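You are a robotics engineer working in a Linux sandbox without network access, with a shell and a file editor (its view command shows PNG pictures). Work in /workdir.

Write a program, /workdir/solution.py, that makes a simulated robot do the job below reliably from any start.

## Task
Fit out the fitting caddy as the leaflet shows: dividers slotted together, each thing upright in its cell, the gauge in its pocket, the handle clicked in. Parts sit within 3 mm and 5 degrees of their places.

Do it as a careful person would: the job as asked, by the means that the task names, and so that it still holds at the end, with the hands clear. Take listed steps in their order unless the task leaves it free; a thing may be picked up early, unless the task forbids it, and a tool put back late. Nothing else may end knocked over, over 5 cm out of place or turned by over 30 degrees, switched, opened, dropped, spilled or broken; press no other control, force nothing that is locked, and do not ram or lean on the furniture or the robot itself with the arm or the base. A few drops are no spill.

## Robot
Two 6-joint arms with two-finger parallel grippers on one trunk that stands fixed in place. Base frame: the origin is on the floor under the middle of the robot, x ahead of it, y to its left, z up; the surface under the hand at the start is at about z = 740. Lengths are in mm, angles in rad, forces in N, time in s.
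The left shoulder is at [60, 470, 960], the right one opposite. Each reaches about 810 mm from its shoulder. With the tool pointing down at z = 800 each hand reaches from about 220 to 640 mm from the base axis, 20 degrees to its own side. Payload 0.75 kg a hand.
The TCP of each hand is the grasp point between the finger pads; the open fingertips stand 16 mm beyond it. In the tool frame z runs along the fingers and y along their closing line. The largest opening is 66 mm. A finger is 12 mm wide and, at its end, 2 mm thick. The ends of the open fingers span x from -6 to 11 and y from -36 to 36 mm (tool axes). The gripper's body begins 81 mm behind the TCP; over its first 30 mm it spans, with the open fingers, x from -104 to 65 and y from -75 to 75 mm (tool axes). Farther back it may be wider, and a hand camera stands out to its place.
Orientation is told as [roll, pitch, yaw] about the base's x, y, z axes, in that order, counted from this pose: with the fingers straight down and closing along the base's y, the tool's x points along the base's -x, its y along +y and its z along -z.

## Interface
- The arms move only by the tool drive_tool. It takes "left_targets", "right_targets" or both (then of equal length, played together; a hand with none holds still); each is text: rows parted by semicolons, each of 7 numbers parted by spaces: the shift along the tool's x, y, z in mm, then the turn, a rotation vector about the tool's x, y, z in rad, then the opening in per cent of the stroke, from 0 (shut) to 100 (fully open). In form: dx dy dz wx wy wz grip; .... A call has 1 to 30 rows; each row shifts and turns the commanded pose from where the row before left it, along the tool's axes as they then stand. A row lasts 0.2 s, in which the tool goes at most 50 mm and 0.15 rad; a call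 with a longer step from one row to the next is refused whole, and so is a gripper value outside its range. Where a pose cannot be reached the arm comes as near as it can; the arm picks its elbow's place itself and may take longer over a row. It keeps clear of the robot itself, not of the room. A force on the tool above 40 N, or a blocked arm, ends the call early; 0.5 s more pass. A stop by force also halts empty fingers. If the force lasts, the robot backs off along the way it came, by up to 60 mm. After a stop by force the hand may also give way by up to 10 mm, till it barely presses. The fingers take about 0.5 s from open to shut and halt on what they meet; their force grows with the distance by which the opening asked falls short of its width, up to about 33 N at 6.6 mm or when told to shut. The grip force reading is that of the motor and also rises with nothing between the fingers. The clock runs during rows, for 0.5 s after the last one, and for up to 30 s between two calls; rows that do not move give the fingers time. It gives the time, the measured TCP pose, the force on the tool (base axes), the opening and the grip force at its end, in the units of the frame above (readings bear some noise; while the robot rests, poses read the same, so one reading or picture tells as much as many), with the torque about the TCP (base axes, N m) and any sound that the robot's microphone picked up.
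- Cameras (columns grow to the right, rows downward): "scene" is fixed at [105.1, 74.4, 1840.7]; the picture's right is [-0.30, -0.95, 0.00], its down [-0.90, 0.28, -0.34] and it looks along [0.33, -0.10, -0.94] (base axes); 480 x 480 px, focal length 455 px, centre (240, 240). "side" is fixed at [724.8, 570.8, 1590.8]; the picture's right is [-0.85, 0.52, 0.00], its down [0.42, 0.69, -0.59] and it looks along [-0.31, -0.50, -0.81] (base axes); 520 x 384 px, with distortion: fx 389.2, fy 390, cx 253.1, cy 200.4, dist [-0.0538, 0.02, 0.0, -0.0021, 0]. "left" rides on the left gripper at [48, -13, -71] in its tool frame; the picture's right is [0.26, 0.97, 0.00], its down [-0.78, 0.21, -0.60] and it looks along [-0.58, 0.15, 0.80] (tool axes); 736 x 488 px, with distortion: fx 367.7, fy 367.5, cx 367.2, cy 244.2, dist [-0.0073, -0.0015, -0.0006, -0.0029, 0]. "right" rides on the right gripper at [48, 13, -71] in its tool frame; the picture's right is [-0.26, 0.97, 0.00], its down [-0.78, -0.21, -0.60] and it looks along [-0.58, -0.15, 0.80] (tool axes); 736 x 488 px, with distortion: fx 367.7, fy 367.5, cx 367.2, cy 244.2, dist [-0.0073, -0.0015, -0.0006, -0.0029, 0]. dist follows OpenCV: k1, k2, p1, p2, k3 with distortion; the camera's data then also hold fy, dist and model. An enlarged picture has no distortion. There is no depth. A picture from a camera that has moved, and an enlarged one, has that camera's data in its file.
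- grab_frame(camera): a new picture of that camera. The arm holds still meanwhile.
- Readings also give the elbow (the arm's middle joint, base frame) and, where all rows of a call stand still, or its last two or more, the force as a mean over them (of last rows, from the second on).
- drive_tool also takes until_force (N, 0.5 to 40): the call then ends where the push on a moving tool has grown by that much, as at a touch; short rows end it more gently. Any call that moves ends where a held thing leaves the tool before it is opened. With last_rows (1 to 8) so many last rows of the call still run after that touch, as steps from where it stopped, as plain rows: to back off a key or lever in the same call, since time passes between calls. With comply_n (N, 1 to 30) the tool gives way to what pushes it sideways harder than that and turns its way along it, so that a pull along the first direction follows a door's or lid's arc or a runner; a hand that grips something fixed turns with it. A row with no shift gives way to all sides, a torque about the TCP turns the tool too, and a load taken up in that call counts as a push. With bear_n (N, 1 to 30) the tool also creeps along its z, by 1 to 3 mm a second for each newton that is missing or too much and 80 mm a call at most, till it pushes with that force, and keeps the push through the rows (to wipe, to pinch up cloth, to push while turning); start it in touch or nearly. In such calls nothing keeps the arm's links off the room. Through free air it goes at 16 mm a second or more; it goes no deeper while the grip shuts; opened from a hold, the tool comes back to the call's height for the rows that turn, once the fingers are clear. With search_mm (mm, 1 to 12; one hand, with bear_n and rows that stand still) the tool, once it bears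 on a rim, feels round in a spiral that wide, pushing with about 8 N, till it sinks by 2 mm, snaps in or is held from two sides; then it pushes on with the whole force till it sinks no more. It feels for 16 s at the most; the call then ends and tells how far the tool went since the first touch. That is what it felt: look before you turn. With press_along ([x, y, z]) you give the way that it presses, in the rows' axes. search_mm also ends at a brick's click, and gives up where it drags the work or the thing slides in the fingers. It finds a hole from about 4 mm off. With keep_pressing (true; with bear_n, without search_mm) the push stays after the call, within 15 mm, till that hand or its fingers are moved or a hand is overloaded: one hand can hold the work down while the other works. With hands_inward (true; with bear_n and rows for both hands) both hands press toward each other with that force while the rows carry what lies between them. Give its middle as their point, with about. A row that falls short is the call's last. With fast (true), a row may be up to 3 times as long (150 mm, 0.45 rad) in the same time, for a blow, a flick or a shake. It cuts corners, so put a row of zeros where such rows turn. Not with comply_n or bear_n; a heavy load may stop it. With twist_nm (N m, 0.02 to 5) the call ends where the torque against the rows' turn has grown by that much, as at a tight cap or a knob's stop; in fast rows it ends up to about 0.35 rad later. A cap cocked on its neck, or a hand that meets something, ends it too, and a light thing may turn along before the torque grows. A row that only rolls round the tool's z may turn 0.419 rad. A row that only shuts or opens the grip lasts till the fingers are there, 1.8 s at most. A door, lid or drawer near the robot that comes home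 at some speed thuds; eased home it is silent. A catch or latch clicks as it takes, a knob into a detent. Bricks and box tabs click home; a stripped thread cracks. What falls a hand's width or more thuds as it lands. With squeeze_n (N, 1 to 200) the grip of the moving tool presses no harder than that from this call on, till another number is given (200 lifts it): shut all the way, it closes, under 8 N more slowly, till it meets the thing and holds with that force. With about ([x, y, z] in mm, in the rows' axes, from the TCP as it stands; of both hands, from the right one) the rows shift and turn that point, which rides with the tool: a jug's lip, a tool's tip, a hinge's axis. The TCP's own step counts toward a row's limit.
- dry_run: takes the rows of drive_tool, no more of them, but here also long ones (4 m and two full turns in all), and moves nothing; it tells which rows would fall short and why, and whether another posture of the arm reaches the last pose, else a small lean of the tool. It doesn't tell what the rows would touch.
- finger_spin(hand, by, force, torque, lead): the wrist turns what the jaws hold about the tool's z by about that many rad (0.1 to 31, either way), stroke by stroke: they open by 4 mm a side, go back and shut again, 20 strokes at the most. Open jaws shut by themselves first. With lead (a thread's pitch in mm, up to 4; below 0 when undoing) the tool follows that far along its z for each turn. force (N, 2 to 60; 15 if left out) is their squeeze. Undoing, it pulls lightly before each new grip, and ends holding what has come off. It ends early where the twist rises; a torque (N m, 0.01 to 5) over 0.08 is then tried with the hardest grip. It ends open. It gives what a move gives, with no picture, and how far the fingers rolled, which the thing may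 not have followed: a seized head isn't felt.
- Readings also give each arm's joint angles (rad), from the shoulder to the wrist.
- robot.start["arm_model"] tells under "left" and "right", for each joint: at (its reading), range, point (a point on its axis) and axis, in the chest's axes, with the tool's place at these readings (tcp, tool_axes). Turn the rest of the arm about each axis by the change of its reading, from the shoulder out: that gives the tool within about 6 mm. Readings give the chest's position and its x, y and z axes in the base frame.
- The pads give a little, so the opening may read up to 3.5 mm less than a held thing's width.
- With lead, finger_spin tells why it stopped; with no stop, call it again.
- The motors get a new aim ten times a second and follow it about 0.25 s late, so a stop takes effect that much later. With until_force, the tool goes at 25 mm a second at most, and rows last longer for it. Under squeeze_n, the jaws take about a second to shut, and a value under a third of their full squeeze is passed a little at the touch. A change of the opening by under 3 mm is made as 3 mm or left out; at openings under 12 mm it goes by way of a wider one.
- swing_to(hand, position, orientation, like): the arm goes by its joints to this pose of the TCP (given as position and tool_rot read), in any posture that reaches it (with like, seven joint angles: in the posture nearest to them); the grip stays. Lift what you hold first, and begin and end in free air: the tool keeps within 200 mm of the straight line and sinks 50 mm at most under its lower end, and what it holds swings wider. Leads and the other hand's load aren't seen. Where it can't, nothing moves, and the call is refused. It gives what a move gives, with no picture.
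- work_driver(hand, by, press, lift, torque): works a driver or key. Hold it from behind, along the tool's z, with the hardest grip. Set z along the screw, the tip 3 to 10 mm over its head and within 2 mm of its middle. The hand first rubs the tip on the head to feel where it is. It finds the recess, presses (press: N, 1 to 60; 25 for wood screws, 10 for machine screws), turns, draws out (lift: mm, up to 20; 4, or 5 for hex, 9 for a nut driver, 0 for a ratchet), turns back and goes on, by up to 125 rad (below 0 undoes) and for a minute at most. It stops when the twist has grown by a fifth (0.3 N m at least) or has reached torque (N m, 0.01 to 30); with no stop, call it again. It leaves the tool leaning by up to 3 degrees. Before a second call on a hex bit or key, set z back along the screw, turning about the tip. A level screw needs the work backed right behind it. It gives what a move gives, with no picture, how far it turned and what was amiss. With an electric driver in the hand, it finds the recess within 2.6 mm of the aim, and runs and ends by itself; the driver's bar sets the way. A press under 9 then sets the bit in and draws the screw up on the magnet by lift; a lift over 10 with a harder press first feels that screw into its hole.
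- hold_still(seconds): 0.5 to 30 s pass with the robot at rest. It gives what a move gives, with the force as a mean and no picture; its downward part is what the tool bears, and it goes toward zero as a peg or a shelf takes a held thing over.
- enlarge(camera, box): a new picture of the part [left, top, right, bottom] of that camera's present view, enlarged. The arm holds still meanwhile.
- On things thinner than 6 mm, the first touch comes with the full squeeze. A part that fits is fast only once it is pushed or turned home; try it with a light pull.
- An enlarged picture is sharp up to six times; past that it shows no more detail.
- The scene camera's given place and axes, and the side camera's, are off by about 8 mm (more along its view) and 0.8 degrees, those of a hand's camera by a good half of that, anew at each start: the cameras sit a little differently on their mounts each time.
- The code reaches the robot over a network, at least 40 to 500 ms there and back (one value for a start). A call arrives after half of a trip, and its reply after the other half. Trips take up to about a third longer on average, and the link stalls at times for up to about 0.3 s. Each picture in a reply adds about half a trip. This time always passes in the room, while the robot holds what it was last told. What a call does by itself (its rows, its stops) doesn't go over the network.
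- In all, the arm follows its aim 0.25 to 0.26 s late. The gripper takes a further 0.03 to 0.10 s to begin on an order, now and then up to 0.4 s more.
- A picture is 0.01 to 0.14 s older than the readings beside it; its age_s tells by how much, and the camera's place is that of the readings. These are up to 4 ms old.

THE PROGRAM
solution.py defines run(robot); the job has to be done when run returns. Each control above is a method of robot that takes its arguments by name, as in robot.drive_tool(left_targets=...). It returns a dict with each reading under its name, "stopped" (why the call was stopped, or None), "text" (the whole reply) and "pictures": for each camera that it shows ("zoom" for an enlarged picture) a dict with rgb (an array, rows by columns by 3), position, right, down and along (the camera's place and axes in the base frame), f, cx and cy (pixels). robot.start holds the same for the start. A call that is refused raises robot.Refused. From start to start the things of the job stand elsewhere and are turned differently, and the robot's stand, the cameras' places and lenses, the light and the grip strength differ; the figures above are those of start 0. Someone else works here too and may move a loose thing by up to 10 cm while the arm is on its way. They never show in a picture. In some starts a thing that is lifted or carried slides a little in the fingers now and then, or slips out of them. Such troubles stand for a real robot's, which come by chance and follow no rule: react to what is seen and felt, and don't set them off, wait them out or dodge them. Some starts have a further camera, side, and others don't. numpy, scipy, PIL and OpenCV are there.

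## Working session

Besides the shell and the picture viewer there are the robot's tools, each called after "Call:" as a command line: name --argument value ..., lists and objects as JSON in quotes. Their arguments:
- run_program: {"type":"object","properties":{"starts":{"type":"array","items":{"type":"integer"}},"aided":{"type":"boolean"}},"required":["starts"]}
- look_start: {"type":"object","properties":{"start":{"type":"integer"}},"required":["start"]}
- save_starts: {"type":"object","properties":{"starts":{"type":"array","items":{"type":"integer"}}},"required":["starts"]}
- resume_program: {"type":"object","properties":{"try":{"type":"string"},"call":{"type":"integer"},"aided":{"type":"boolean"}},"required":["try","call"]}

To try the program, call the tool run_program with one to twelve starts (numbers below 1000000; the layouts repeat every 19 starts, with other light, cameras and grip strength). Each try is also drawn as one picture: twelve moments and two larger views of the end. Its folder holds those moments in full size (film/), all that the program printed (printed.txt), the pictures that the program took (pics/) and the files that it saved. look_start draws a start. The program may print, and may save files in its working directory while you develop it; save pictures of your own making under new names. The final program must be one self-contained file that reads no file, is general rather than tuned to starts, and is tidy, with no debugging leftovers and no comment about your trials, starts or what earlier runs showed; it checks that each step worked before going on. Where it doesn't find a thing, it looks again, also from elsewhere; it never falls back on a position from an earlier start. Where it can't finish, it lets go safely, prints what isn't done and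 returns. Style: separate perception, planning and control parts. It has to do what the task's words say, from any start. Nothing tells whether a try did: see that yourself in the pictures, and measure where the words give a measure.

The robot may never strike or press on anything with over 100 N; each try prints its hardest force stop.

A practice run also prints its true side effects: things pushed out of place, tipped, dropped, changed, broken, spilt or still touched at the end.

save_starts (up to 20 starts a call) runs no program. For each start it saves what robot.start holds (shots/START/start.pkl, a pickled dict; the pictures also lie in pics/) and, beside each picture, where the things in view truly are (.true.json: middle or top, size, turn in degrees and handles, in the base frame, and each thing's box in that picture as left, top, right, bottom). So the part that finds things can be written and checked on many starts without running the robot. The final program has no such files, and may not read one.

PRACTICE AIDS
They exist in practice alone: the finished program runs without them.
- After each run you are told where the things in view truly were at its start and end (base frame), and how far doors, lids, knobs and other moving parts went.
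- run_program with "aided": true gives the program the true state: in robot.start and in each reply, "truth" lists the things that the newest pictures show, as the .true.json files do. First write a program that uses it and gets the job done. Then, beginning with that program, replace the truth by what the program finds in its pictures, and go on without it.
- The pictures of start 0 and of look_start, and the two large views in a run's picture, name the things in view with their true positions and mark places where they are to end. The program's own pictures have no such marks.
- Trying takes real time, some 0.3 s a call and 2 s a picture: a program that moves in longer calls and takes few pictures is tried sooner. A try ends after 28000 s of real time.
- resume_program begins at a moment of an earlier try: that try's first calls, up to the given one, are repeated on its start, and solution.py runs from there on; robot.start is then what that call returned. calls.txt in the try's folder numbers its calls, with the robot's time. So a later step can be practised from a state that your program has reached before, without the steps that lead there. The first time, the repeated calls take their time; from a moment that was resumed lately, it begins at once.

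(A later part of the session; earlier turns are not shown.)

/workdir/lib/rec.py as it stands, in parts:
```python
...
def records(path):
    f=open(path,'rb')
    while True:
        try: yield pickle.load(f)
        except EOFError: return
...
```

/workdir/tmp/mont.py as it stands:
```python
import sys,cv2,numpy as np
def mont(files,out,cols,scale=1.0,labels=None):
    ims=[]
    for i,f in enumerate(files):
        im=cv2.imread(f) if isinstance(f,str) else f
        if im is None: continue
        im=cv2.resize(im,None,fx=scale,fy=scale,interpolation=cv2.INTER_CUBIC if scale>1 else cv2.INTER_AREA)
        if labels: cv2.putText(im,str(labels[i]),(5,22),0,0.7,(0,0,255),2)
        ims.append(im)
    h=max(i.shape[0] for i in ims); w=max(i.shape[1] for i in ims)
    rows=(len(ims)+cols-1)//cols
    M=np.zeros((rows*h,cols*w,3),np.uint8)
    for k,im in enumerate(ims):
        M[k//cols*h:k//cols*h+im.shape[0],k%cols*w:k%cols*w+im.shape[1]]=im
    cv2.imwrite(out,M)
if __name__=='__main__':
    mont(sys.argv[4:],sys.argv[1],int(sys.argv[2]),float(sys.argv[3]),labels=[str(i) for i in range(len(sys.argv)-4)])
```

```bash
cd /workdir; cat lib/geom.py; cat tmp/log.sh; grep -n "saved at" runs/028_start46/printed.txt runs/028_start44/printed.txt | tail -60
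```

```text
import collections
import contextlib
import functools
import itertools

import cv2
import numpy as np
from scipy.spatial import ConvexHull
from scipy.spatial.transform import Rotation

# ======================================================================================
# Geometry. Lengths are in mm, angles in rad, poses are 4 x 4 matrices.
# ======================================================================================

DEG = np.pi / 180
X, Y, Z = np.eye(3)
DOWN = np.diag([-1.0, 1.0, -1.0])       # the tool's axes at roll = pitch = yaw = 0
TABLE = 740.0
norm = np.linalg.norm


def unit(v):
    v = np.asarray(v, float)
    return v / np.maximum(norm(v, axis=-1, keepdims=True), 1e-12)


def turn(rotvec):
    return cv2.Rodrigues(np.array(rotvec, float).reshape(3, 1))[0]


def rotvec(R):
    return Rotation.from_matrix(R).as_rotvec()


def pose(R=np.eye(3), p=(0, 0, 0)):
    T = np.eye(4)
    T[:3, :3], T[:3, 3] = R, p
    return T


def shift(x, y, z):
    return pose(p=(x, y, z))


def upright(x, y, z, yaw=0.0):
    return pose(turn(Z * yaw), (x, y, z))


def inv(T):
    return pose(T[:3, :3].T, -T[:3, :3].T @ T[:3, 3])


def apply(T, points):
    return np.asarray(points, float) @ T[:3, :3].T + T[:3, 3]


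def nudged(T, twist):
    """T shifted by twist[:3] and turned about its own origin by twist[3:], in base axes."""
    return pose(turn(twist[3:]) @ T[:3, :3], T[:3, 3] + twist[:3])


def twist_between(A, B):
    """The twist for which nudged(A, twist) is B."""
    return np.r_[B[:3, 3] - A[:3, 3], rotvec(B[:3, :3] @ A[:3, :3].T)]


def between(A, B, step):
    """Poses on the straight way from A (left out) to B; a turn counts at an arm of 200 mm."""
    twist = twist_between(A, B)
    count = int(max(norm(twist[:3]), 200 * norm(twist[3:])) / step) + 1
    return [nudged(A, twist * (k + 1) / count) for k in range(count)]


def along_edges(points, spacing):
    """Points on all lines between these points."""
    return np.vstack([np.linspace(a, b, int(norm(b - a) / spacing) + 2) for a, b in itertools.combinations(points, 2)])


def nearest_rotation(M):
    U, _, V = np.linalg.svd(M)
    return U @ V


def yaw_of(T):
    return np.arctan2(T[1, 0], T[0, 0])


def tilt_of(T):
    return np.arccos(np.clip(T[2, 2], -1, 1))


def wrap(angle, period=2 * np.pi):
    return (angle + period / 2) % period - period / 2


def cross_matrix(v):
    return np.cross(np.eye(3), v)


def spread(mm, deg, axes=np.eye(3), lever=(0, 0, 0)):
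    """Twists (columns) that span one standard deviation of a pose: shifts along `axes` and
    turns about them, through a point that lies `lever` from the pose's origin."""
    S = np.zeros((6, 6))
    S[:3, :3] = axes * mm
    S[3:, 3:] = axes * np.multiply(deg, DEG)
    S[:3, 3:] = cross_matrix(lever) @ S[3:, 3:]
    return S


class Frame:
    """A pose T that may ride on another frame."""

    def __init__(self, T=np.eye(4), parent=None):
        self.parent = parent
        self.T = T

    @property
    def T(self):
        return self.parent.T @ self.local if self.parent else self.local

    @T.setter
    def T(self, T):
        self.set_local(inv(self.parent.T) @ T if self.parent else T)

    def set_local(self, T):
        self.local = pose(nearest_rotation(T[:3, :3]), T[:3, 3])

    @property
    def p(self):
        return self.T[:3, 3]

    def ride(self, parent):
        T, self.parent = self.T, parent
        self.T = T

    def chain(self):
        return [self] + (self.parent.chain() if self.parent else [])
#!/bin/bash
# short digest of runs
for d in "$@"; do echo "== $d"; grep -v '^$' /workdir/runs/$d/printed.txt | grep -v '^  #' | grep -v '^   [a-z]* [a-z]*.* \[.*\] $' | grep -v 'saved at' | sed 's/ cpu [0-9]* t / t/; s/; the commanded.*//' | cut -c1-170; done
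runs/028_start46/printed.txt:1:  saved at call 15
runs/028_start46/printed.txt:11:  saved at call 48
runs/028_start46/printed.txt:21:  saved at call 82
runs/028_start46/printed.txt:31:  saved at call 120
runs/028_start46/printed.txt:41:  saved at call 154
runs/028_start46/printed.txt:51:  saved at call 194
runs/028_start46/printed.txt:59:  saved at call 230
runs/028_start46/printed.txt:67:  saved at call 260
runs/028_start46/printed.txt:76:  saved at call 293
runs/028_start46/printed.txt:84:  saved at call 324
runs/028_start46/printed.txt:92:  saved at call 358
runs/028_start46/printed.txt:100:  saved at call 389
runs/028_start46/printed.txt:108:  saved at call 423
runs/028_start46/printed.txt:116:  saved at call 455
runs/028_start46/printed.txt:124:  saved at call 489
runs/028_start46/printed.txt:134:  saved at call 535
runs/028_start46/printed.txt:144:  saved at call 582
runs/028_start46/printed.txt:152:  saved at call 617
runs/028_start46/printed.txt:171:  saved at call 624
runs/028_start46/printed.txt:182:  saved at call 664
runs/028_start46/printed.txt:187:  saved at call 686
runs/028_start46/printed.txt:192:  saved at call 704
runs/028_start46/printed.txt:197:  saved at call 721
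runs/028_start46/printed.txt:202:  saved at call 738
runs/028_start46/printed.txt:215:  saved at call 793
runs/028_start44/printed.txt:1:  saved at call 15
runs/028_start44/printed.txt:11:  saved at call 54
runs/028_start44/printed.txt:21:  saved at call 93
runs/028_start44/printed.txt:31:  saved at call 129
runs/028_start44/printed.txt:41:  saved at call 163
runs/028_start44/printed.txt:51:  saved at call 202
runs/028_start44/printed.txt:59:  saved at call 237
runs/028_start44/printed.txt:67:  saved at call 270
runs/028_start44/printed.txt:75:  saved at call 303
runs/028_start44/printed.txt:85:  saved at call 352
runs/028_start44/printed.txt:93:  saved at call 387
runs/028_start44/printed.txt:101:  saved at call 418
runs/028_start44/printed.txt:109:  saved at call 447
runs/028_start44/printed.txt:117:  saved at call 480
runs/028_start44/printed.txt:125:  saved at call 511
runs/028_start44/printed.txt:135:  saved at call 544
runs/028_start44/printed.txt:143:  saved at call 581
runs/028_start44/printed.txt:151:  saved at call 613
runs/028_start44/printed.txt:159:  saved at call 646
runs/028_start44/printed.txt:167:  saved at call 679
runs/028_start44/printed.txt:176:  saved at call 715
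runs/028_start44/printed.txt:184:  saved at call 747
runs/028_start44/printed.txt:194:  saved at call 783
runs/028_start44/printed.txt:202:  saved at call 812
runs/028_start44/printed.txt:221:  saved at call 819
runs/028_start44/printed.txt:231:  saved at call 858
runs/028_start44/printed.txt:241:  saved at call 891
runs/028_start44/printed.txt:246:  saved at call 904
runs/028_start44/printed.txt:251:  saved at call 917
runs/028_start44/printed.txt:256:  saved at call 930
runs/028_start44/printed.txt:261:  saved at call 943
```

```bash
cd /workdir; sed -n 170,225p runs/028_start46/printed.txt | cut -c1-200; sed -n 220,270p runs/028_start44/printed.txt | cut -c1-200; cat lib/kin.py
```

```text
   pin pot          0.56  219 [-1.   0.7  0.   0.   0.  -0. ] 
  saved at call 624
gauge left direct cost 1.2 lean 0 x 0 cpu 123 t 1210
  #119 c627 appro71 sup 0.54 all 0.59 [  1.1  -2.3 -47.2  -0.   -0.2  -0.6]
  #120 c631 appro78 sup 0.53 all 0.63 [-0.7 -0.4 -0.4  0.2  0.  -0.2]
  #121 c640 slot_187 sup 0.16/0.69 all 0.50/0.60 gap 1.8 sl [ 0.6  0.1  0.7 -1.8 -0.2  0.3] [-0.7  1.3 56.6  1.6 -3.5  0. ]
  #122 c646 slot_199 sup 0.40/0.53 all 0.49/0.57 gap 1.8 sl [ 0.3 -0.1  0.4 -0.7 -0.1  0.1] [ 5.2 -0.1 24.1 -1.  -3.6  0.2]
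  #123 c651 slot_199 sup 0.42/0.54 all 0.49/0.57 gap 1.8 sl [ 0.2 -0.1  0.2 -0.5 -0.1  0.1] [ 3.8  0.2 20.9 -0.3 -3.4 -0.2]
  #124 c654 slot_205 sup 0.35/0.64 all 0.47/0.59 gap 1.8 sl [ 0.3 -0.1  0.3 -0.2 -0.1 -0. ] [ 4.5 -0.  12.9 -0.3 -3.7  0.1]
  #125 c657 slot_205 sup 0.46/0.57 all 0.49/0.59 gap 1.8 sl [ 0.3 -0.1  0.4 -0.3 -0.1 -0.1] [-0.8 -0.8  5.8  0.4 -1.2 -0.4]
  #126 c660 slot_209 sup 0.51/0.55 all 0.48/0.58 gap 1.8 sl [ 0.3 -0.   0.3 -0.3 -0.   0.1] [ 0.9  0.2  0.1  0.4  0.  -0.1]
  #127 c664 slot_212 sup 0.36/0.53 all 0.49/0.58 [ 1.   0.4 -0.4 -0.1  0.   0.1]
  saved at call 664
handle right direct cost 3.8 lean 40 x 0 cpu 137 t 1302
  #128 c670 appro71 sup 0.83 all 0.62 [-21.5 -26.9 -32.9   0.2  -0.4  -0.1]
Trying again: the fingers landed on something at the handle.
REVIEW c675
  saved at call 686
handle right direct cost 3.7 lean 40 x 0 cpu 138 t 1340
  #129 c689 appro71 sup 0.83 all 0.63 [-22.6  -9.4 -41.7   6.3   0.2  -3. ]
Trying again: the fingers landed on something at the handle.
REVIEW c693
  saved at call 704
handle right direct cost 3.7 lean 40 x 0 cpu 140 t 1368
  #130 c707 appro71 sup 0.83 all 0.63 [-23.2  -9.8 -42.7   6.4  -0.1  -3. ]
Trying again: the fingers landed on something at the handle.
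REVIEW c711
  saved at call 721
handle right direct cost 3.7 lean 40 x 0 cpu 141 t 1394
  #131 c724 appro71 sup 0.84 all 0.64 [-23.1  -8.5 -41.5   6.2   0.1  -3.2]
Trying again: the fingers landed on something at the handle.
REVIEW c728
  saved at call 738
handle right direct cost 3.7 lean 40 x 0 cpu 143 t 1419
  #132 c741 appro71 sup 0.84 all 0.64 [-23.4  -8.9 -41.9   6.5  -0.1  -3.2]
  #133 c749 appro78 sup 0.74 all 0.55 [-5.6  8.4 -6.9  6.5 -0.3 -3.9]
  #134 c753 appro78 sup 0.73 all 0.54 [-5.1  9.4 -6.   6.2 -0.2 -3.8]
  #135 c757 appro78 sup 0.72 all 0.55 [-4.3 10.6 -4.7  6.1 -0.3 -4. ]
  #136 c765 slot_187 sup 0.56/0.70 all 0.54/0.60 gap 20.0 sl [ 1.7 -0.   1.6 -1.3  0.3  1.2] [ 0.  -0.2 67.3  1.6 -2.1 -0.5]
  #137 c773 slot_199 sup 0.49/0.77 all 0.52/0.61 gap 20.0 sl [ 1.8 -0.1  1.6 -1.3  0.3  1.1] [ 0.8 -1.3 36.1 -0.2 -2.3  0. ]
  #138 c780 slot_199 sup 0.50/0.78 all 0.51/0.61 gap 20.0 sl [ 1.8 -0.1  1.8 -1.4  0.3  1.1] [ 0.3  0.3 32.6 -0.  -2.   0.3]
  #139 c783 slot_205 sup 0.52/0.75 all 0.50/0.60 gap 20.0 sl [ 1.5 -0.1  2.  -1.7  0.3  1.1] [ 0.1  0.5 22.3  0.6 -2.1 -0. ]
  #140 c786 slot_205 sup 0.51/0.74 all 0.48/0.61 gap 20.0 sl [ 1.4 -0.1  2.1 -1.8  0.2  1.1] [ 0.1  1.  12.   0.4 -0.6 -0. ]
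  #141 c789 slot_209 sup 0.54/0.72 all 0.46/0.61 gap 20.0 sl [ 1.4 -0.2  2.  -1.8  0.8  0.9] [ 0.5 -0.2  0.7  0.1  0.1 -0.1]
  #142 c793 slot_212 sup 0.68/0.77 all 0.56/0.62 [-0.1  0.   1.  -0.2  0.1 -0.2]
  saved at call 793
END too many tries
{'swing_to': (2, 3), 'grab_frame': (150, 143), 'enlarge': (156, 140), 'drive_tool': (485, 1415)}
UNDONE ['handle'] calls 793 t 1549 real 1863 cpu 154







   pin pot          0.42  143 [ 0.1  0.4  0.   0.   0.  -0. ] 
  saved at call 819
gauge left direct cost 2.9 lean -12 x 0 cpu 164 t 1441
  #157 c822 appro71 sup 0.64 all 0.62 [ 10.3   6.5 -40.1   2.3   0.2  -0.3]
  #158 c829 appro78 sup 0.53 all 0.62 [ 0.6  1.5  1.3  2.4 -0.   0.4]
  #159 c837 slot_187 sup 0.46/0.67 all 0.39/0.60 gap 1.8 sl [-0.9  0.1 -1.4  0.9  0.3  0.1] [ 4.1  0.2 54.7 -1.5  3.2  0.4]
  #160 c845 slot_199 sup 0.40/0.53 all 0.34/0.55 gap 1.8 sl [-1.   0.1 -1.4  1.   0.   0.2] [-3.4  0.5 19.8 -0.1  3.1  0.1]
  #161 c848 slot_205 sup 0.39/0.62 all 0.34/0.57 gap 1.8 sl [-1.   0.  -1.4  1.   0.1  0.2] [-4.2  0.  12.   0.   3.9 -0.2]
  #162 c851 slot_205 sup 0.54/0.66 all 0.33/0.58 gap 1.8 sl [-1.2 -0.1 -1.4  2.1  0.   0.4] [ 1.  -0.5  4.1 -1.1  0.8 -0.1]
  #163 c854 slot_209 sup 0.58/0.68 all 0.33/0.57 gap 1.8 sl [-1.1  0.1 -1.4  2.1 -0.   0.5] [ 0.9 -0.5 -0.2 -0.2  0.1 -0.2]
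  #164 c858 slot_212 sup 0.67/0.74 all 0.39/0.54 [ 0.7 -0.3 -0.2 -1.   0.1 -0. ]
  saved at call 858
handle right direct cost 4.8 lean 46 x 0 cpu 173 t 1519
  #165 c864 appro71 sup 0.77 all 0.55 [-11.  -32.3 -27.7   0.1  -0.4   0.2]
  #166 c868 appro78 sup 0.66 all 0.55 [-1.6  5.  -1.6  1.8  0.  -0.8]
  #167 c872 appro78 sup 0.69 all 0.55 [-3.5  1.6 -3.2  2.3 -0.4 -2.2]
  #168 c876 appro78 sup 0.69 all 0.54 [-3.5 -0.2 -4.4  2.6 -0.2 -2.9]
   STOP 879 stopped in row 6 (right hand): the held thing left the tool; the commanded pose is now the measured one
Trying again: the right arm was stopped: stopped in row 6 (right hand): the held thing left the tool; the commanded pose is now the measured one.
REVIEW c880
   found handle [251. -20. 740.] tilt 0 moved ?
  saved at call 891
handle left direct cost 0.3 lean 0 x 0 cpu 176 t 1577
  #169 c893 appro71 sup 0.00 all 0.22 [ -2.5  -0.8 -39.8  -0.1   0.4  -0.6]
Trying again: the handle is not where it should be.
REVIEW c894
  saved at call 904
handle left direct cost 0.3 lean 0 x 0 cpu 178 t 1593
  #170 c906 appro71 sup 0.01 all 0.23 [ -3.   -1.6 -37.9   0.1   0.4  -0.2]
Trying again: the handle is not where it should be.
REVIEW c907
  saved at call 917
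handle left direct cost 0.3 lean 0 x 0 cpu 180 t 1608
  #171 c919 appro71 sup 0.01 all 0.23 [ -3.2  -1.4 -38.5  -0.    0.4   0.1]
Trying again: the handle is not where it should be.
REVIEW c920
  saved at call 930
handle left direct cost 0.3 lean 0 x 0 cpu 182 t 1624
  #172 c932 appro71 sup 0.01 all 0.24 [ -3.7  -1.3 -38.   -0.    0.3   0.2]
Trying again: the handle is not where it should be.
REVIEW c933
  saved at call 943
END too many tries
{'swing_to': (3, 3), 'grab_frame': (181, 142), 'enlarge': (183, 124), 'drive_tool': (576, 1469)}
UNDONE ['handle'] calls 943 t 1639 real 1929 cpu 184






from find import *

# ======================================================================================
# Models of an arm: its kinematics, the lag of its soft joints, and where its hand truly is.
# ======================================================================================

JOINTS = [0, 1, 3, 4, 5, 6]             # the readings that belong to the six joints
WAIST, SHOULDER, ELBOW, FOREARM, WRIST, ROLL = range(6)


class Kinematics:
    """A waist, two links in an upright plane, and a wrist whose three axes meet."""

    UPPER, FORE, HAND = np.array([59.5, 0, 300]), 300.0, 199.7

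    def __init__(self, model, chest):
        self.shoulder = np.add(model['point'][1], chest) * Z + np.multiply(model['point'][0], X + Y)
        self.sense = np.sign(model['axis'][0][2])
        self.limits = np.array(model['range'])[JOINTS]

    def links(self, q):
        """The tool's pose, and a point on each joint's axis with its direction."""
        R, axes = np.eye(3), []
        for angle, axis in zip(q, (self.sense * Z, Y, Y, self.sense * Z, Y, self.sense * Z)):
            axes.append(R @ axis)
            R = R @ turn(axis * angle)
            if len(axes) == 2:
                elbow = self.shoulder + R @ self.UPPER
        wrist = elbow + self.FORE * self.sense * axes[FOREARM]
        points = [self.shoulder, self.shoulder, elbow, wrist, wrist, wrist]
        return pose(R, wrist + self.HAND * R[:, 2]), np.array(points), np.array(axes)

    def forward(self, q):
        return self.links(q)[0]

    def jacobian(self, q):
        T, points, axes = self.links(q)
        return np.vstack([np.cross(axes, T[:3, 3] - points).T, axes.T])

    def inverse(self, T):
        """The joints for this pose with the elbow up; a pose too far off gets a straight arm."""
        x, y, z = T[:3, 3] - self.HAND * T[:3, 2] - self.shoulder
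        upper, kink = norm(self.UPPER), np.arctan2(self.UPPER[0], self.UPPER[2])
        bend = np.arccos(np.clip((x * x + y * y + z * z - upper ** 2 - self.FORE ** 2) / (2 * upper * self.FORE), -1, 1))
        waist = np.arctan2(y, x)
        shoulder = np.arctan2(np.hypot(x, y), z) - np.arctan2(self.FORE * np.sin(bend), upper + self.FORE * np.cos(bend)) - kink
        M = turn(-Y * (shoulder + bend + kink)) @ turn(-Z * waist) @ T[:3, :3]
        return np.array([self.sense * waist, shoulder, bend + kink, self.sense * np.arctan2(M[1, 2], M[0, 2]),
                         np.arccos(np.clip(M[2, 2], -1, 1)), self.sense * np.arctan2(M[2, 1], -M[2, 0])])

    def ease(self, q):
        """The least angle that is left to a joint's limit, a straight elbow or a straight wrist."""
        return min((q - self.limits[:, 0]).min(), (self.limits[:, 1] - q).min(), q[ELBOW] - 0.42, q[WRIST] - 0.12)

    def levers(self, q):
        """For each joint, the levers (m) of the elbow, the wrist and the tool under gravity."""
        T, points, axes = self.links(q)
        weights = np.array([points[ELBOW], points[WRIST], T[:3, 3]])
        levers = np.einsum('jwk,jk->jw', np.cross(weights - points[:, None], -Z), axes) / 1000
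        levers[ELBOW:, 0] = 0
        return levers


class Friction:
    """How far each joint rests from its command: gravity pulls it down, and friction holds it
    back by a band. What this leaves unexplained in the latest moves is kept as a bias."""

    SAG = np.array([[0, 0, 0], [17.5, 20, 12.5], [0, 16.2, 10.8], [0, 0, 80], [0, 0, 45], [0, 0, 0]]) / 1000
    BAND = np.array([2.4, 3.0, 6.0, 3.0, 3.0, 3.2]) / 1000
    STIFFNESS = np.array([60, 230, 200, 15, 37, 15])        # N m per rad

    def __init__(self, kinematics):
        self.kinematics = kinematics
        self.bias = np.zeros(6)

    def sag_and_band(self, q):
        sag = (self.SAG * self.kinematics.levers(q)).sum(1)
        return sag + self.bias, self.BAND + 0.58 * abs(sag) * (np.arange(6) == SHOULDER)

    def command(self, q, push):
        """The command that brings the joints to q, where `push` is the way each moves (-1 to 1)."""
        sag, band = self.sag_and_band(q)
        return q - sag + push * band

    def learn(self, start, commands, reached):
        self.bias *= np.exp(-abs(reached - start))
        sag, band = self.sag_and_band(reached)
        q, moved = start, False
        for command in commands:
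            moved = moved | (abs(command + sag - q) > band)
            q = np.clip(q, command + sag - band, command + sag + band)
        self.bias += 0.3 * moved * np.clip(reached - q, -0.008, 0.008)


class PoseError:
    """The twist from where the hand is read to where the cameras saw it: a Gaussian process
    over the joint angles, with offsets of the joints and of the tool as its trend."""

    OFFSETS = np.array([0.4, 0.6, 0.6, 1.5, 1.5, 1.5]) * DEG
    FIXED, LOCAL, NOISE = (np.repeat([mm, deg * DEG], 3) for mm, deg in ((6, 1.5), (2.5, 0.7), (1.0, 0.3)))

    def __init__(self, kinematics):
        self.kinematics = kinematics
        self.samples = []

    def trend(self, q):
        axes = np.kron(np.eye(2), self.kinematics.forward(q)[:3, :3])
        return np.hstack([self.kinematics.jacobian(q) * self.OFFSETS, axes * self.FIXED, np.diag(self.FIXED)])

    def kernel(self, qs, trends, q, trend):
        near = np.exp(-0.5 * ((np.reshape(qs, (-1, 6)) - q) ** 2 @ [1, 1, 1, 0.4, 0.4, 0.2]) / 0.35 ** 2)
        return trends @ trend.T + np.kron(near[:, None], np.diag(self.LOCAL ** 2))

    def add(self, q, twist, doubt):
        """The newest sample is followed exactly, so that small moves after a look are true to it."""
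        self.samples = [s for s in self.samples if norm(s[0] - q) > 0.1][-39:] + [(q, twist, doubt, self.trend(q))]
        self.qs, twists, doubts, trends = zip(*self.samples)
        self.trends = np.vstack(trends)
        K = np.hstack([self.kernel(self.qs, self.trends, q, trend) for q, trend in zip(self.qs, trends)])
        for i, doubt in enumerate(doubts):
            K[6 * i:6 * i + 6, 6 * i:6 * i + 6] += (doubt + np.diag(self.NOISE ** 2)) * (0.003 if i == len(doubts) - 1 else 1)
        self.inverse = np.linalg.inv(K)
        self.weights = self.inverse @ np.concatenate(twists)

    def predict(self, q):
        """The twist at these joint angles, and its covariance."""
        trend = self.trend(q)
        prior = self.kernel([q], trend, q, trend) + np.diag((0.7 * self.NOISE) ** 2)
        if not self.samples:
            return np.zeros(6), prior
        k = self.kernel(self.qs, self.trends, q, trend)
        return k.T @ self.weights, prior - k.T @ self.inverse @ k
```

```bash
cd /workdir; grep -l "left the tool" runs/*/printed.txt runs/*/calls.txt 2>/dev/null; for f in runs/022*/printed.txt runs/027_start39/printed.txt; do echo $f; grep -B4 -A6 "STOP" $f | cut -c1-190; done | head -120; cat tmp/calls.py
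```

```text
runs/022_start0/printed.txt
runs/027_start39/printed.txt
runs/028_start44/printed.txt
runs/022_start0/printed.txt
  #27 c549 set_d126 sup 0.32/0.41 all 0.52/0.53 gap 32.2 sl [ 0.7  0.1  4.7  0.  -1.   0. ] [ 0.6  0.3 63.8 -0.  -1.6 -0. ]
  #28 c555 set_d131 sup 0.24/0.19 all 0.34/0.32 gap 32.2 sl [ 0.7  0.1  4.7  0.  -1.   0. ] [-1.  -0.9  7.6 -0.4 -0.  -0. ]
Trying again: the needle case is not where it should be.
REVIEW c556
   STOP 569 stopped in row 11 (right hand): the held thing left the tool; the commanded pose is now the measured one
Trying again: the right arm was stopped: stopped in row 11 (right hand): the held thing left the tool; the commanded pose is now the measured one.
REVIEW c570
   missing needle case
   found pin pot [ 417. -533.  740.] tilt 0 moved 22
Trying again: the needle case was not found.
REVIEW c607
--
  saved at call 766
chalk box right direct cost 0.7 lean 0 x 0 cpu 280 t 1574
  #51 c771 grasp58 sup 0.83 all 0.82 [  0.1  -2.7 -42.9   0.    0.2  -0.2]
  #52 c777 grasp65 sup 0.73 all 0.73 [-0.7 -0.8  1.4  0.1 -0.1  0.1]
   STOP 780 stopped in row 6 (right hand): the held thing left the tool; the commanded pose is now the measured one
Trying again: the right arm was stopped: stopped in row 6 (right hand): the held thing left the tool; the commanded pose is now the measured one.
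REVIEW c781
   missing needle case
   found chalk box [ 514. -242.  740.] tilt 0 moved ?
chalk box right direct cost 0.7 lean 0 x 0 cpu 402 t 1787
  #53 c823 grasp58 sup 0.83 all 0.81 [  0.8  -0.5 -46.6   0.1   0.1  -0.4]
runs/027_start39/printed.txt
  saved at call 365
red reel right direct cost 2.9 lean 35 x 0 cpu 74 t 671
  #75 c370 appro63 sup 0.78 all 0.74 [-27.5  -0.9 -38.4   0.1  -0.4   0.1]
  #76 c374 appro70 sup 0.70 all 0.68 [-0.   0.2  0.5  0.  -0.2 -0.1]
   STOP 376 stopped in row 7 (right hand): the held thing left the tool; the commanded pose is now the measured one
Trying again: the right arm was stopped: stopped in row 7 (right hand): the held thing left the tool; the commanded pose is now the measured one.
REVIEW c378
   found red reel [ 449. -171.  740.] tilt 0 moved ?
red reel right direct cost 3.0 lean 35 x 0 cpu 86 t 710
  #77 c394 appro63 sup 0.80 all 0.74 [-27.5   0.2 -36.3   0.   -0.2   0.3]
  #78 c399 appro70 sup 0.70 all 0.72 [-1.2  0.8  0.  -0.3 -0.2  0.1]
--
REVIEW c714
yellow pot right direct cost 1.7 lean 21 x 0 cpu 136 t 1261
  #122 c729 appro63 sup 0.72 all 0.69 [-19.1   1.4 -42.    0.1  -0.2  -0.3]
  #123 c734 appro70 sup 0.74 all 0.74 [-0.8 -0.5 -0.7  0.  -0.3 -0.5]
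   STOP 735 stopped in row 3 (right hand): the held thing left the tool; the commanded pose is now the measured one
Trying again: the right arm was stopped: stopped in row 3 (right hand): the held thing left the tool; the commanded pose is now the measured one.
REVIEW c737
   found yellow pot [ 610. -218.  740.] tilt 0 moved 14
yellow pot right direct cost 1.7 lean 21 x 0 cpu 147 t 1294
  #124 c752 appro63 sup 0.70 all 0.68 [-17.    1.3 -41.6  -0.1  -0.    0.2]
  #125 c756 appro70 sup 0.73 all 0.70 [-0.6 -0.  -0.8 -0.  -0.3  0.1]
import sys;sys.path[:0]=['/workdir/lib']
from dbg import *
a,b=int(sys.argv[2]),int(sys.argv[3])
for i,(n,k,r) in enumerate(rec.records(f'/workdir/runs/{sys.argv[1]}/rec.pkl')):
    if i>b: break
    if i>=a and n=='drive_tool':
        s='left' if 'left_targets' in k else 'right';rows=k[s+'_targets'].split(';')
        print(i,s,len(rows),'t %.1f'%r['t'],r[s+'_position'],(np.array(r[s+'_tool_rot'])/DEG).round(1),'F',r[s+'_ft_force'],'gap',r[s+'_finger_gap'],r.get('heard',''),r['stopped'] or '')
    elif i>=a: print(i,n,k.get('camera'))
```

```bash
cd /workdir; ls runs/028_start44 | head -50; ls runs/028_start44/film; python tmp/calls.py 028_start44 866 882; python tmp/calls.py 027_start39 373 378;  python tmp/calls.py 027_start39 732 737; python tmp/calls.py 022_start0 776 782;python tmp/calls.py 022_start0 556 571
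```

```text
calls.txt
dbg
film
film.png
looks.pkl
pics
printed.txt
rec.pkl
solution.py
state_129.pkl
state_15.pkl
state_163.pkl
state_202.pkl
state_237.pkl
state_270.pkl
state_303.pkl
state_352.pkl
state_387.pkl
state_418.pkl
state_447.pkl
state_480.pkl
state_511.pkl
state_54.pkl
state_544.pkl
state_581.pkl
state_613.pkl
state_646.pkl
state_679.pkl
state_715.pkl
state_747.pkl
state_783.pkl
state_812.pkl
state_819.pkl
state_858.pkl
state_891.pkl
state_904.pkl
state_917.pkl
state_93.pkl
state_930.pkl
state_943.pkl
00_0s.png
01_60s.png
02_115s.png
03_196s.png
04_308s.png
05_475s.png
06_729s.png
07_904s.png
08_1112s.png
09_1370s.png
10_1593s.png
11_1640s.png
866 right 5 t 1540.5 [605.0, 3.3, 864.1] [-44.9 -14.6 107.2] F [-1.1, -1.1, 4.2] gap 46.0  
867 right 5 t 1542.1 [602.5, 3.1, 851.0] [-44.4 -14.6 107.4] F [3.8, 2.7, 3.6] gap 46.0  
868 grab_frame right
869 right 13 t 1545.5 [603.7, 3.5, 852.8] [-44.7 -14.8 107.7] F [-7.9, -7.9, -2.7] gap 46.0  
870 right 13 t 1548.7 [602.8, 4.2, 853.9] [-44.3 -14.8 107.9] F [-9.1, -7.7, -0.9] gap 46.0  
871 right 13 t 1551.9 [603.9, 4.5, 854.8] [-45.1 -14.1 108.7] F [-4.1, -4.0, -1.4] gap 46.0  
872 grab_frame right
873 right 13 t 1555.3 [604.4, 3.8, 855.1] [-45.2 -13.6 108.9] F [-6.6, -5.4, -0.7] gap 46.0  
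874 right 13 t 1558.5 [604.3, 3.4, 854.3] [-45.2 -13.5 108.9] F [-1.2, -2.1, -1.2] gap 46.0  
875 right 13 t 1561.6 [604.9, 4.3, 856.9] [-45.3 -13.5 109. ] F [3.3, 3.9, 0.2] gap 46.0  
876 grab_frame right
877 right 3 t 1563.2 [604.7, 4.1, 856.6] [-45.1 -13.6 108.9] F [-6.9, -6.2, -0.3] gap 20.0  
878 right 11 t 1566.0 [604.5, 2.6, 894.7] [-44.6 -13.3 109. ] F [4.7, 4.0, -8.6] gap 20.0  
879 right 6 t 1568.3 [601.0, -0.9, 964.1] [-45.  -13.1 109.3] F [-15.3, -14.6, -2.2] gap 0.0 thud stopped in row 6 (right hand): the held thing left the tool; the commanded pose is now the measured one
880 right 3 t 1570.4 [600.7, -1.4, 963.6] [-44.9 -12.9 109.4] F [5.0, 4.1, 2.5] gap 9.9  
881 right 24 t 1575.8 [166.7, -477.2, 1123.3] [ 0.3 -1.3 28. ] F [1.7, 1.3, -4.9] gap 9.9  
882 swing_to None
373 right 5 t 688.4 [428.4, -157.3, 800.7] [  1.4 -33.3 -34. ] F [0.7, 1.6, 4.7] gap 52.2  
374 grab_frame right
375 right 3 t 691.1 [427.7, -158.2, 799.1] [  1.4 -33.3 -34. ] F [-0.3, 1.0, 3.7] gap 32.6  
376 right 11 t 694.2 [427.7, -157.6, 821.8] [  1.4 -33.2 -34.1] F [-0.4, -1.9, 0.4] gap 0.0  stopped in row 7 (right hand): the held thing left the tool; the commanded pose is now the measured one
377 right 3 t 695.4 [427.7, -157.7, 821.8] [  1.4 -33.3 -34.1] F [3.5, 4.4, 1.0] gap 10.0  
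378 right 11 t 698.3 [429.6, -155.8, 872.8] [  2.2 -33.4 -34.1] F [1.6, 1.7, -7.3] gap 10.0  
732 right 5 t 1277.2 [589.6, -241.0, 796.6] [  2.  -21.9  26. ] F [2.1, 0.4, 4.2] gap 56.6  
733 right 13 t 1280.5 [589.8, -239.8, 797.1] [  2.  -22.1  26.3] F [7.9, 3.7, -1.0] gap 56.6  
734 grab_frame right
735 right 3 t 1283.8 [591.3, -239.6, 800.8] [  2.  -22.4  26.1] F [2.2, 1.4, 1.4] gap 14.4  stopped in row 3 (right hand): the held thing left the tool; the commanded pose is now the measured one
736 right 3 t 1285.2 [591.5, -239.6, 801.3] [  1.9 -22.4  26.1] F [-2.9, -1.3, 1.0] gap 24.8  
737 right 11 t 1288.1 [593.9, -239.3, 856.7] [  1.8 -23.7  25.6] F [3.8, 0.7, -8.3] gap 24.8  
776 left 13 t 3009.3 [290.4, -10.3, 816.2] [ -1.3  -6.  -88. ] F [2.9, -3.2, -3.3] gap 1.7  
777 left 13 t 3012.6 [290.5, -11.6, 817.7] [ -1.3  -6.4 -88. ] F [0.1, -0.1, -2.4] gap 1.7  
778 left 13 t 3015.8 [290.3, -11.1, 816.9] [ -1.2  -6.4 -87.8] F [5.4, -8.4, -4.5] gap 1.7  
779 left 13 t 3019.0 [289.0, -11.9, 819.4] [ -1.6  -6.6 -87.6] F [4.4, -10.9, -2.4] gap 1.7  
780 left 13 t 3022.2 [289.8, -12.3, 821.7] [ -1.5  -6.4 -87.8] F [-3.9, 7.3, 1.9] gap 1.7  
781 grab_frame left
782 enlarge right
556 right 9 t 2061.6 [439.0, -126.4, 938.3] [ 4.5  8.3 49.7] F [-13.7, -12.1, -1.4] gap 65.5  
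557 grab_frame right
558 right 16 t 2074.8 [236.8, -319.9, 965.6] [ 5.5 18.8 49.3] F [7.6, 6.5, 0.4] gap 65.5  
559 grab_frame right
560 right 12 t 2087.1 [440.2, -286.5, 966.6] [ 5.5 18.6 33. ] F [-13.3, -5.1, -2.7] gap 65.5  
561 grab_frame right
562 right 15 t 2100.3 [196.3, -459.2, 965.2] [ 5.3 18.6 13. ] F [6.1, 1.5, 2.7] gap 65.5  
563 grab_frame right
564 right 12 t 2111.8 [424.0, -451.6, 964.8] [ 5.5 18.9  9.8] F [-11.4, -0.5, -1.8] gap 65.5  
565 grab_frame right
566 right 16 t 2124.1 [173.5, -474.3, 1128.3] [ 0.   0.3 28.4] F [1.0, 0.1, -6.1] gap 65.5  
567 grab_frame scene
568 enlarge scene
569 enlarge scene
570 enlarge scene
571 enlarge scene
```

View /workdir/runs/028_start44/film/11_1640s.png

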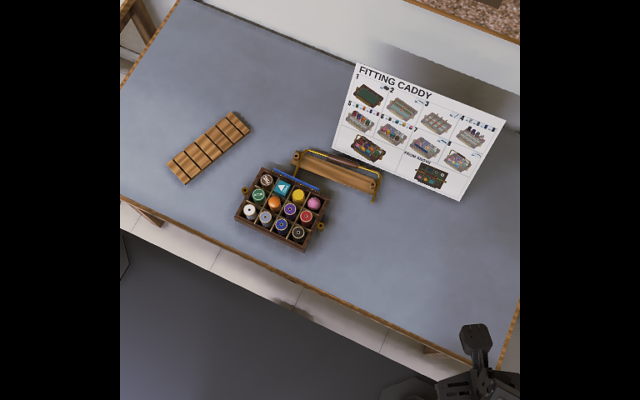

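```bash
cd /workdir; cat lib/rec.py; python - <<'E'
import sys;sys.path[:0]=['/workdir/lib']
from dbg import *
import glob
for f in sorted(glob.glob('runs/02[1-8]*/rec.pkl')):
    prev=None
    for i,(n,k,r) in enumerate(rec.records(f)):
        if n=='drive_tool':
            s='left' if 'left_targets' in k else 'right'
            if r['stopped'] or r.get('heard'): print(f,i,s,'t',r['t'],'from',prev[s+'_position'],prev[s+'_finger_gap'],'to',r[s+'_position'],r[s+'_finger_gap'],r.get('heard'),(r['stopped'] or '')[:60],len(k[s+'_targets'].split(';')))
        if r and 'left_position' in r: prev=r
E
```

```text
"""Development only: records every reply of the robot so that a run can be replayed offline."""
import time,collections;TIMES=collections.defaultdict(lambda:[0,0])
import pickle,cv2,numpy as np,copy,sys
def pack(r):
    r=dict(r)
    r['pictures']={k:{**p,'rgb':cv2.imencode('.png',np.ascontiguousarray(p['rgb']))[1]} for k,p in r.get('pictures',{}).items()}
    return r
def unpack(r):
    r=dict(r);r['pictures']={k:{**p,'rgb':cv2.imdecode(p['rgb'],1)} for k,p in r['pictures'].items()};return r
class Recorder:
    def __init__(s,robot):
        s.r=robot;s.start=robot.start;s.Refused=robot.Refused;s.f=open('rec.pkl','wb');pickle.dump(('start',{},pack(robot.start)),s.f);s.n=0
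    def __getattr__(s,name):
        def call(**kw):
            t0=time.time()
            try: r=getattr(s.r,name)(**kw);TIMES[name][0]+=1;TIMES[name][1]+=round(time.time()-t0,2)
            except s.Refused as e:
                pickle.dump((name,kw,str(e)),s.f);s.f.flush();s.n+=1;raise
            pickle.dump((name,kw,pack(r)),s.f);s.f.flush();s.n+=1
            if r.get('stopped'): print('   STOP',s.n,r['stopped'][:110])
            return r
        return call
def records(path):
    f=open(path,'rb')
    while True:
        try: yield pickle.load(f)
        except EOFError: return
class End(BaseException): pass
class Replay:
    class Refused(Exception): pass
    def __init__(s,path,until=10**9):
        s.it=records(path);s.start=unpack(next(s.it)[2]);s.n=0;s.until=until
    def __getattr__(s,name):
        def call(**kw):
            if s.n>=s.until: raise End('until')
            try: n,k,r=next(s.it)
            except StopIteration: raise End('end of record')
            s.n+=1
            if n!=name or k.get('camera')!=kw.get('camera'): raise End('diverged at %d: %s vs %s'%(s.n,name,n))
            if isinstance(r,str): raise s.Refused(r)
            return unpack(r)
        return call
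runs/022_start0/rec.pkl 201 right t 1035.9 from [171.1, -473.5, 1131.0] 31.6 to [209.5, -342.9, 1064.0] 0.3 thud stopped in row 11 (right hand): the held thing left the tool 23
runs/022_start0/rec.pkl 202 right t 1037.3 from [209.5, -342.9, 1064.0] 0.3 to [209.4, -342.9, 1064.0] 10.4 thud, thud  3
runs/022_start0/rec.pkl 412 right t 1601.8 from [518.9, -252.3, 828.7] 37.4 to [519.7, -252.2, 875.1] 14.5 None stopped in row 6 (right hand): the held thing left the tool; 6
runs/022_start0/rec.pkl 919 left t 3312.6 from [173.2, 473.0, 1130.7] 1.7 to [262.4, 118.9, 968.3] 66.1 thud, thud  20
runs/024_start0/rec.pkl 124 left t 213.1 from [386.5, -13.0, 852.8] 18.0 to [389.7, -17.1, 851.1] 17.7 snap  8
runs/026_start0/rec.pkl 52 left t 188.4 from [382.8, -11.7, 879.8] 10.7 to [381.9, -11.7, 878.5] 11.6 snap  3
runs/027_start39/rec.pkl 376 right t 694.2 from [427.7, -158.2, 799.1] 32.6 to [427.7, -157.6, 821.8] 0.0 None stopped in row 7 (right hand): the held thing left the tool; 11
runs/027_start39/rec.pkl 735 right t 1283.8 from [589.8, -239.8, 797.1] 56.6 to [591.3, -239.6, 800.8] 14.4 None stopped in row 3 (right hand): the held thing left the tool; 3
runs/027_start39/rec.pkl 1261 left t 2129.2 from [407.9, 34.4, 876.6] 11.1 to [407.6, 35.0, 875.5] 10.7 snap  3
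runs/027_start41/rec.pkl 910 left t 1734.8 from [453.4, 73.8, 877.2] 10.8 to [452.0, 74.1, 875.5] 10.8 snap  3
runs/028_start43/rec.pkl 780 left t 1403.3 from [482.1, 5.7, 876.2] 11.5 to [481.5, 6.0, 875.3] 12.5 snap  3
runs/028_start44/rec.pkl 879 right t 1568.3 from [604.5, 2.6, 894.7] 20.0 to [601.0, -0.9, 964.1] 0.0 thud stopped in row 6 (right hand): the held thing left the tool; 6
runs/028_start58/rec.pkl 829 left t 1923.3 from [406.3, 37.7, 875.4] 11.1 to [406.2, 37.7, 874.2] 11.1 snap  3
```

```bash
cd /workdir; grep -n -B5 -A12 "caught on" runs/028_start58/printed.txt | cut -c1-170; cat lib/dev.py | head -60
```

```text
124-  saved at call 512
125-button pot right direct cost 0.6 lean 0 x 0 cpu 103 t 1188
126-  #94 c517 appro71 sup 0.69 all 0.72 [ -0.5   1.6 -46.7  -0.1  -0.1   0.2]
127-  #95 c521 appro78 sup 0.60 all 0.66 [-1.  -0.1 -1.8 -0.3 -0.2  0. ]
128-  #96 c530 set_d144 sup 0.55/0.52 all 0.48/0.58 gap 37.0 sl [ 1.5 -0.   1.1 -0.4  0.7 -0. ] [ 2.   2.1 63.6  0.3  0.5 -0. ]
129:Trying again: the button pot caught on something.
130-REVIEW c536
131-  saved at call 546
132-  #97 c552 set_d144 sup 0.55/0.51 all 0.48/0.58 gap 37.4 sl [ 1.8 -0.3 -0.  -3.3 -1.5 -0.3] [ 2.8  1.4 69.1  3.  -2.5  0.1]
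133-  #98 c559 set_d149 sup 0.59/0.46 all 0.56/0.55 gap 37.4 sl [ 2.  -0.3 -0.3 -3.7 -1.5 -0.3] [ 0.4  0.   5.3  0.3  0.1 -0. ]
134-  #99 c562 set_d154 sup 0.60/0.46 all 0.56/0.54 gap 37.4 sl [ 2.  -0.3 -0.3 -3.9 -1.5 -0.3] [ 2.5  0.4  1.6  0.5 -0.6  0. ]
135-  #100 c570 set_d154 sup 0.60/0.47 all 0.56/0.54 gap 37.4 sl [ 2.1 -0.3 -0.5 -4.  -1.1 -0.3] [-0.4 -1.   0.3 -0.1  0.3  0. ]
136-  #101 c574 set_d162 sup 0.63/0.50 all 0.54/0.55 [ 0.2 -1.1  0.   0.   0.   0. ]
137-  saved at call 574
138-pincushion right direct cost 5.5 lean 28 x 0 cpu 114 t 1328
139-  #102 c579 appro71 sup 0.65 all 0.71 [-22.9   2.5 -43.2  -0.5  -0.3  -0.1]
140-  #103 c583 appro78 sup 0.69 all 0.71 [-1.3  0.7 -0.3 -0.3  0.  -0. ]
141-  #104 c592 set_d144 sup 0.57/0.69 all 0.60/0.55 gap 35.5 sl [ 0.  -0.1 -0.9 -0.2 -0.1  0.1] [ 1.7  0.2 62.2 -0.  -0.2 -0. ]
142:Trying again: the pincushion caught on something.
143-REVIEW c598
144-  saved at call 608
145-  #105 c614 set_d144 sup 0.58/0.70 all 0.60/0.55 gap 35.5 sl [-0.4 -0.3 -0.6 -0.8  3.4  0.3] [-0.4  2.4 66.3  0.9  3.  -0. ]
146-  #106 c620 set_d149 sup 0.57/0.55 all 0.61/0.56 gap 35.5 sl [-0.4 -0.2 -0.5 -1.2  3.2  0.4] [ 1.2  0.7  8.7  0.8 -0.6  0. ]
147-  #107 c625 set_d154 sup 0.55/0.56 all 0.61/0.56 gap 35.5 sl [-0.2 -0.3 -0.7 -1.2  3.3  0.4] [-0.1 -0.   0.2  0.   0.1 -0. ]
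148-  #108 c629 set_d162 sup 0.47/0.52 all 0.59/0.56 [ 0.2 -0.1  0.   0.   0.   0. ]
149-  saved at call 629
150-yellow pot right direct cost 1.7 lean 21 x 0 cpu 121 t 1453
151-  #109 c634 appro71 sup 0.71 all 0.74 [-16.5  -0.  -43.7   0.4   0.1   0.2]
152-  #110 c638 appro78 sup 0.70 all 0.70 [-0.6  1.  -1.2  0.1 -0.2  0.2]
153-  #111 c646 set_d144 sup 0.59/0.51 all 0.54/0.53 gap 37.0 sl [ 0.3 -0.2 -0.2  0.2  0.3 -0. ] [-0.9  1.2 63.1 -0.2  0.1  0. ]
154-  #112 c652 set_d149 sup 0.55/0.50 all 0.54/0.53 gap 37.0 sl [ 0.2 -0.3 -0.6  0.2  0.3 -0. ] [ 1.   0.7  5.2  0.1 -0.1  0. ]
import sys,pickle,time,glob,json
sys.path.insert(0,'/workdir/tmp')
from find import *
from mont import mont
np.set_printoptions(precision=2,suppress=True,linewidth=200)
def rpy(r): return turn(Z*r[2])@turn(Y*r[1])@turn(X*r[0])@DOWN
def read_pose(r,h): return pose(rpy(r[h+'_tool_rot']),r[h+'_position'])
def draw(fit,view,scale=1,gamma=0.75):
    im=(255*(view.rgb[...,::-1]/255.)**gamma).astype(np.uint8)
    im[view.hidden>0]//=2
    im=cv2.resize(im,None,fx=scale,fy=scale,interpolation=cv2.INTER_CUBIC)
    for e in fit.edges:
        if e.view is not view: continue
        m=e.match(e.offsets(),1.3)[1]/e.weight
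        for u,k in zip(view.project(apply(e.body.T,e.local)),m):
            cv2.circle(im,tuple((((u+.5)*scale-.5)*16).astype(int)),int(16*(1+.2*scale)),(0,255,0) if k>.45 else (0,255,255) if k>.15 else (0,0,255),-1,cv2.LINE_AA,4)
    return im
def shape_step(fits,build,par,keys,sig=2.0,blur=1.5):
    """One Gauss-Newton step on shape parameters. build(par, body) -> solids or None."""
    n=len(keys);H=np.eye(n)/sig**2;g=np.zeros(n)
    for f in fits:
        f.refine((blur,))
        k=len(f.state);A=np.zeros((k+n,k+n));b=np.zeros(k+n);A[:k,:k]=np.eye(k);b[:k]=-f.state
        for e in f.edges:
            J=np.zeros((e.count,k+n));J[:,:k]=f.slopes(e)
            s0=build(par,e.body)
            if s0 is not None:
                eye=apply(inv(e.body.T),e.view.p)
                def pts(sol):
                    E=np.concatenate([s.segments(eye) for s in sol])
                    return e.view.project(apply(e.body.T,E[e.line,0]+(E[e.line,1]-E[e.line,0])*e.part[:,None])),len(E)
                p0,l0=pts(s0)
                for i,key in enumerate(keys):
                    p1,l1=pts(cached(build,{**par,key:par[key]+1e-3},e.body))
                    if l1==l0: J[:,k+i]=np.clip(((p1-p0)*e.normal).sum(1)/1e-3,-40,40)
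            r,w=e.match(e.offsets(),blur);w=w*f.STIFFNESS/blur**2
            A+=(J.T*w)@J;b+=(J.T*w)@r
        S=A[k:,:k]@np.linalg.inv(A[:k,:k]);H+=A[k:,k:]-S@A[:k,k:];g+=b[k:]-S@b[:k]
    d=np.linalg.solve(H,g);sd=np.sqrt(np.diag(np.linalg.inv(H)))
    for key,v in zip(keys,d): par[key]+=v
    for f in fits:
        for b in f.bodies:
            s=build(par,b)
            if s is not None: b.set_solids(s)
    return ' '.join('%s=%.2f(%.2f)'%(k,par[k],s) for k,s in zip(keys,sd))
_c={}
def cached(build,par,body):
    key=(build,tuple(par.items()),body.name)
    if key not in _c: _c[key]=build(par,body)
    return _c[key]
```

```bash
cd /workdir; python tmp/calls.py 028_start58 527 537; python tmp/calls.py 028_start58 590 599; python tmp/calls.py 028_start58 644 652; grep -B3 "saved at call 574" runs/028_start58/printed.txt >/dev/null; python tmp/sd.py runs/028_start58 "[96,104]" 0.8 1; cat tmp/sd.py
```

```text
527 left 30 t 1232.2 [150.4, 49.5, 973.7] [  6.1 -11.9 -20.5] F [-1.0, 12.9, -1.6] gap 65.9  
528 left 8 t 1234.8 [102.2, -7.3, 977.4] [ -3.1 -16.8  -6.8] F [1.0, 13.7, -2.0] gap 65.9  
529 grab_frame right
530 enlarge left
531 right 6 t 1239.8 [408.7, -22.6, 839.0] [ 2.6 -1.3 41.1] F [0.3, 1.5, 4.4] gap 37.0  
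532 right 13 t 1243.5 [408.8, -24.2, 837.4] [ 2.3 -1.3 41.2] F [-2.7, -2.7, -3.3] gap 37.0  
533 right 13 t 1247.2 [409.3, -23.6, 840.7] [ 2.4 -1.7 41.2] F [-8.6, -10.0, -2.8] gap 37.0  
534 right 5 t 1249.2 [410.9, -21.3, 832.6] [ 2.5 -2.2 41.2] F [0.8, 0.8, 3.4] gap 37.0  
535 right 6 t 1251.4 [412.0, -23.5, 822.6] [ 2.5 -2.5 40.6] F [8.4, 10.4, 9.9] gap 37.4  
536 right 11 t 1254.7 [413.4, -21.7, 868.9] [ 2.6 -2.8 40.9] F [2.5, 3.2, -7.6] gap 37.4  
537 left 25 t 1260.7 [172.5, 473.8, 1125.5] [ -0.4   0.1 -28.8] F [-2.3, 1.0, -7.1] gap 65.9  
590 left 20 t 1378.6 [555.0, 342.2, 970.3] [  -3.3  -10.2 -131.1] F [-17.7, 4.4, -3.0] gap 65.9  
591 grab_frame right
592 enlarge left
593 right 6 t 1383.5 [359.4, 128.3, 830.7] [  3.3 -28.6  39.5] F [1.3, 2.4, 4.9] gap 35.5  
594 right 13 t 1387.0 [360.7, 130.4, 838.1] [  3.4 -28.9  39.4] F [-1.9, -3.1, 0.5] gap 35.5  
595 right 13 t 1390.7 [360.7, 129.9, 836.5] [  3.2 -28.9  39.6] F [-0.9, -0.1, 1.3] gap 35.5  
596 right 5 t 1392.7 [360.7, 130.5, 823.7] [  3.3 -28.9  39.6] F [1.3, 3.0, 3.2] gap 35.5  
597 right 5 t 1394.8 [362.0, 130.9, 820.2] [  3.4 -29.3  39.2] F [1.8, 3.0, 10.1] gap 35.5  
598 right 11 t 1398.2 [362.0, 131.9, 861.7] [  3.6 -29.5  39.2] F [2.0, 5.7, -7.9] gap 35.9  
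599 left 20 t 1403.2 [173.9, 476.3, 1126.8] [ -0.2   0.3 -28.2] F [1.1, 0.1, -5.9] gap 65.9  
644 left 8 t 1492.2 [519.4, 257.1, 1018.0] [  -3.7    1.8 -131.2] F [1.2, -1.4, -5.3] gap 65.9  
645 grab_frame right
646 enlarge left
647 right 6 t 1497.4 [355.6, 75.7, 831.5] [  3.4 -21.4  39.6] F [0.4, 1.2, 4.4] gap 37.0  
648 right 4 t 1499.2 [355.6, 75.3, 821.3] [  3.3 -21.3  39.5] F [0.1, 0.4, 4.1] gap 37.0  
649 right 4 t 1501.1 [355.7, 75.7, 810.9] [  3.4 -21.4  39.5] F [0.3, 0.8, 3.8] gap 37.0  
650 right 4 t 1503.0 [355.8, 76.0, 798.8] [  3.4 -21.3  39.5] F [-0.6, 0.1, 4.0] gap 37.0  
651 grab_frame right
652 enlarge left
import sys,cv2,numpy as np
d=sys.argv[1];ims=[cv2.imread('%s/dbg/%03d.jpg'%(d,k)) for k in eval(sys.argv[2])];w=max(i.shape[1] for i in ims)
ims=[np.pad(i,[[0,0],[0,w-i.shape[1]],[0,0]]) for i in ims]
s=float(sys.argv[3]) if len(sys.argv)>3 else 1
c=int(sys.argv[4]) if len(sys.argv)>4 else 1
ims+=[0*ims[0]]*(-len(ims)%c)
cv2.imwrite('tmp/a.png',cv2.resize(np.vstack([np.hstack(ims[i:i+c]) for i in range(0,len(ims),c)]),None,fx=s,fy=s,interpolation=cv2.INTER_AREA))
```

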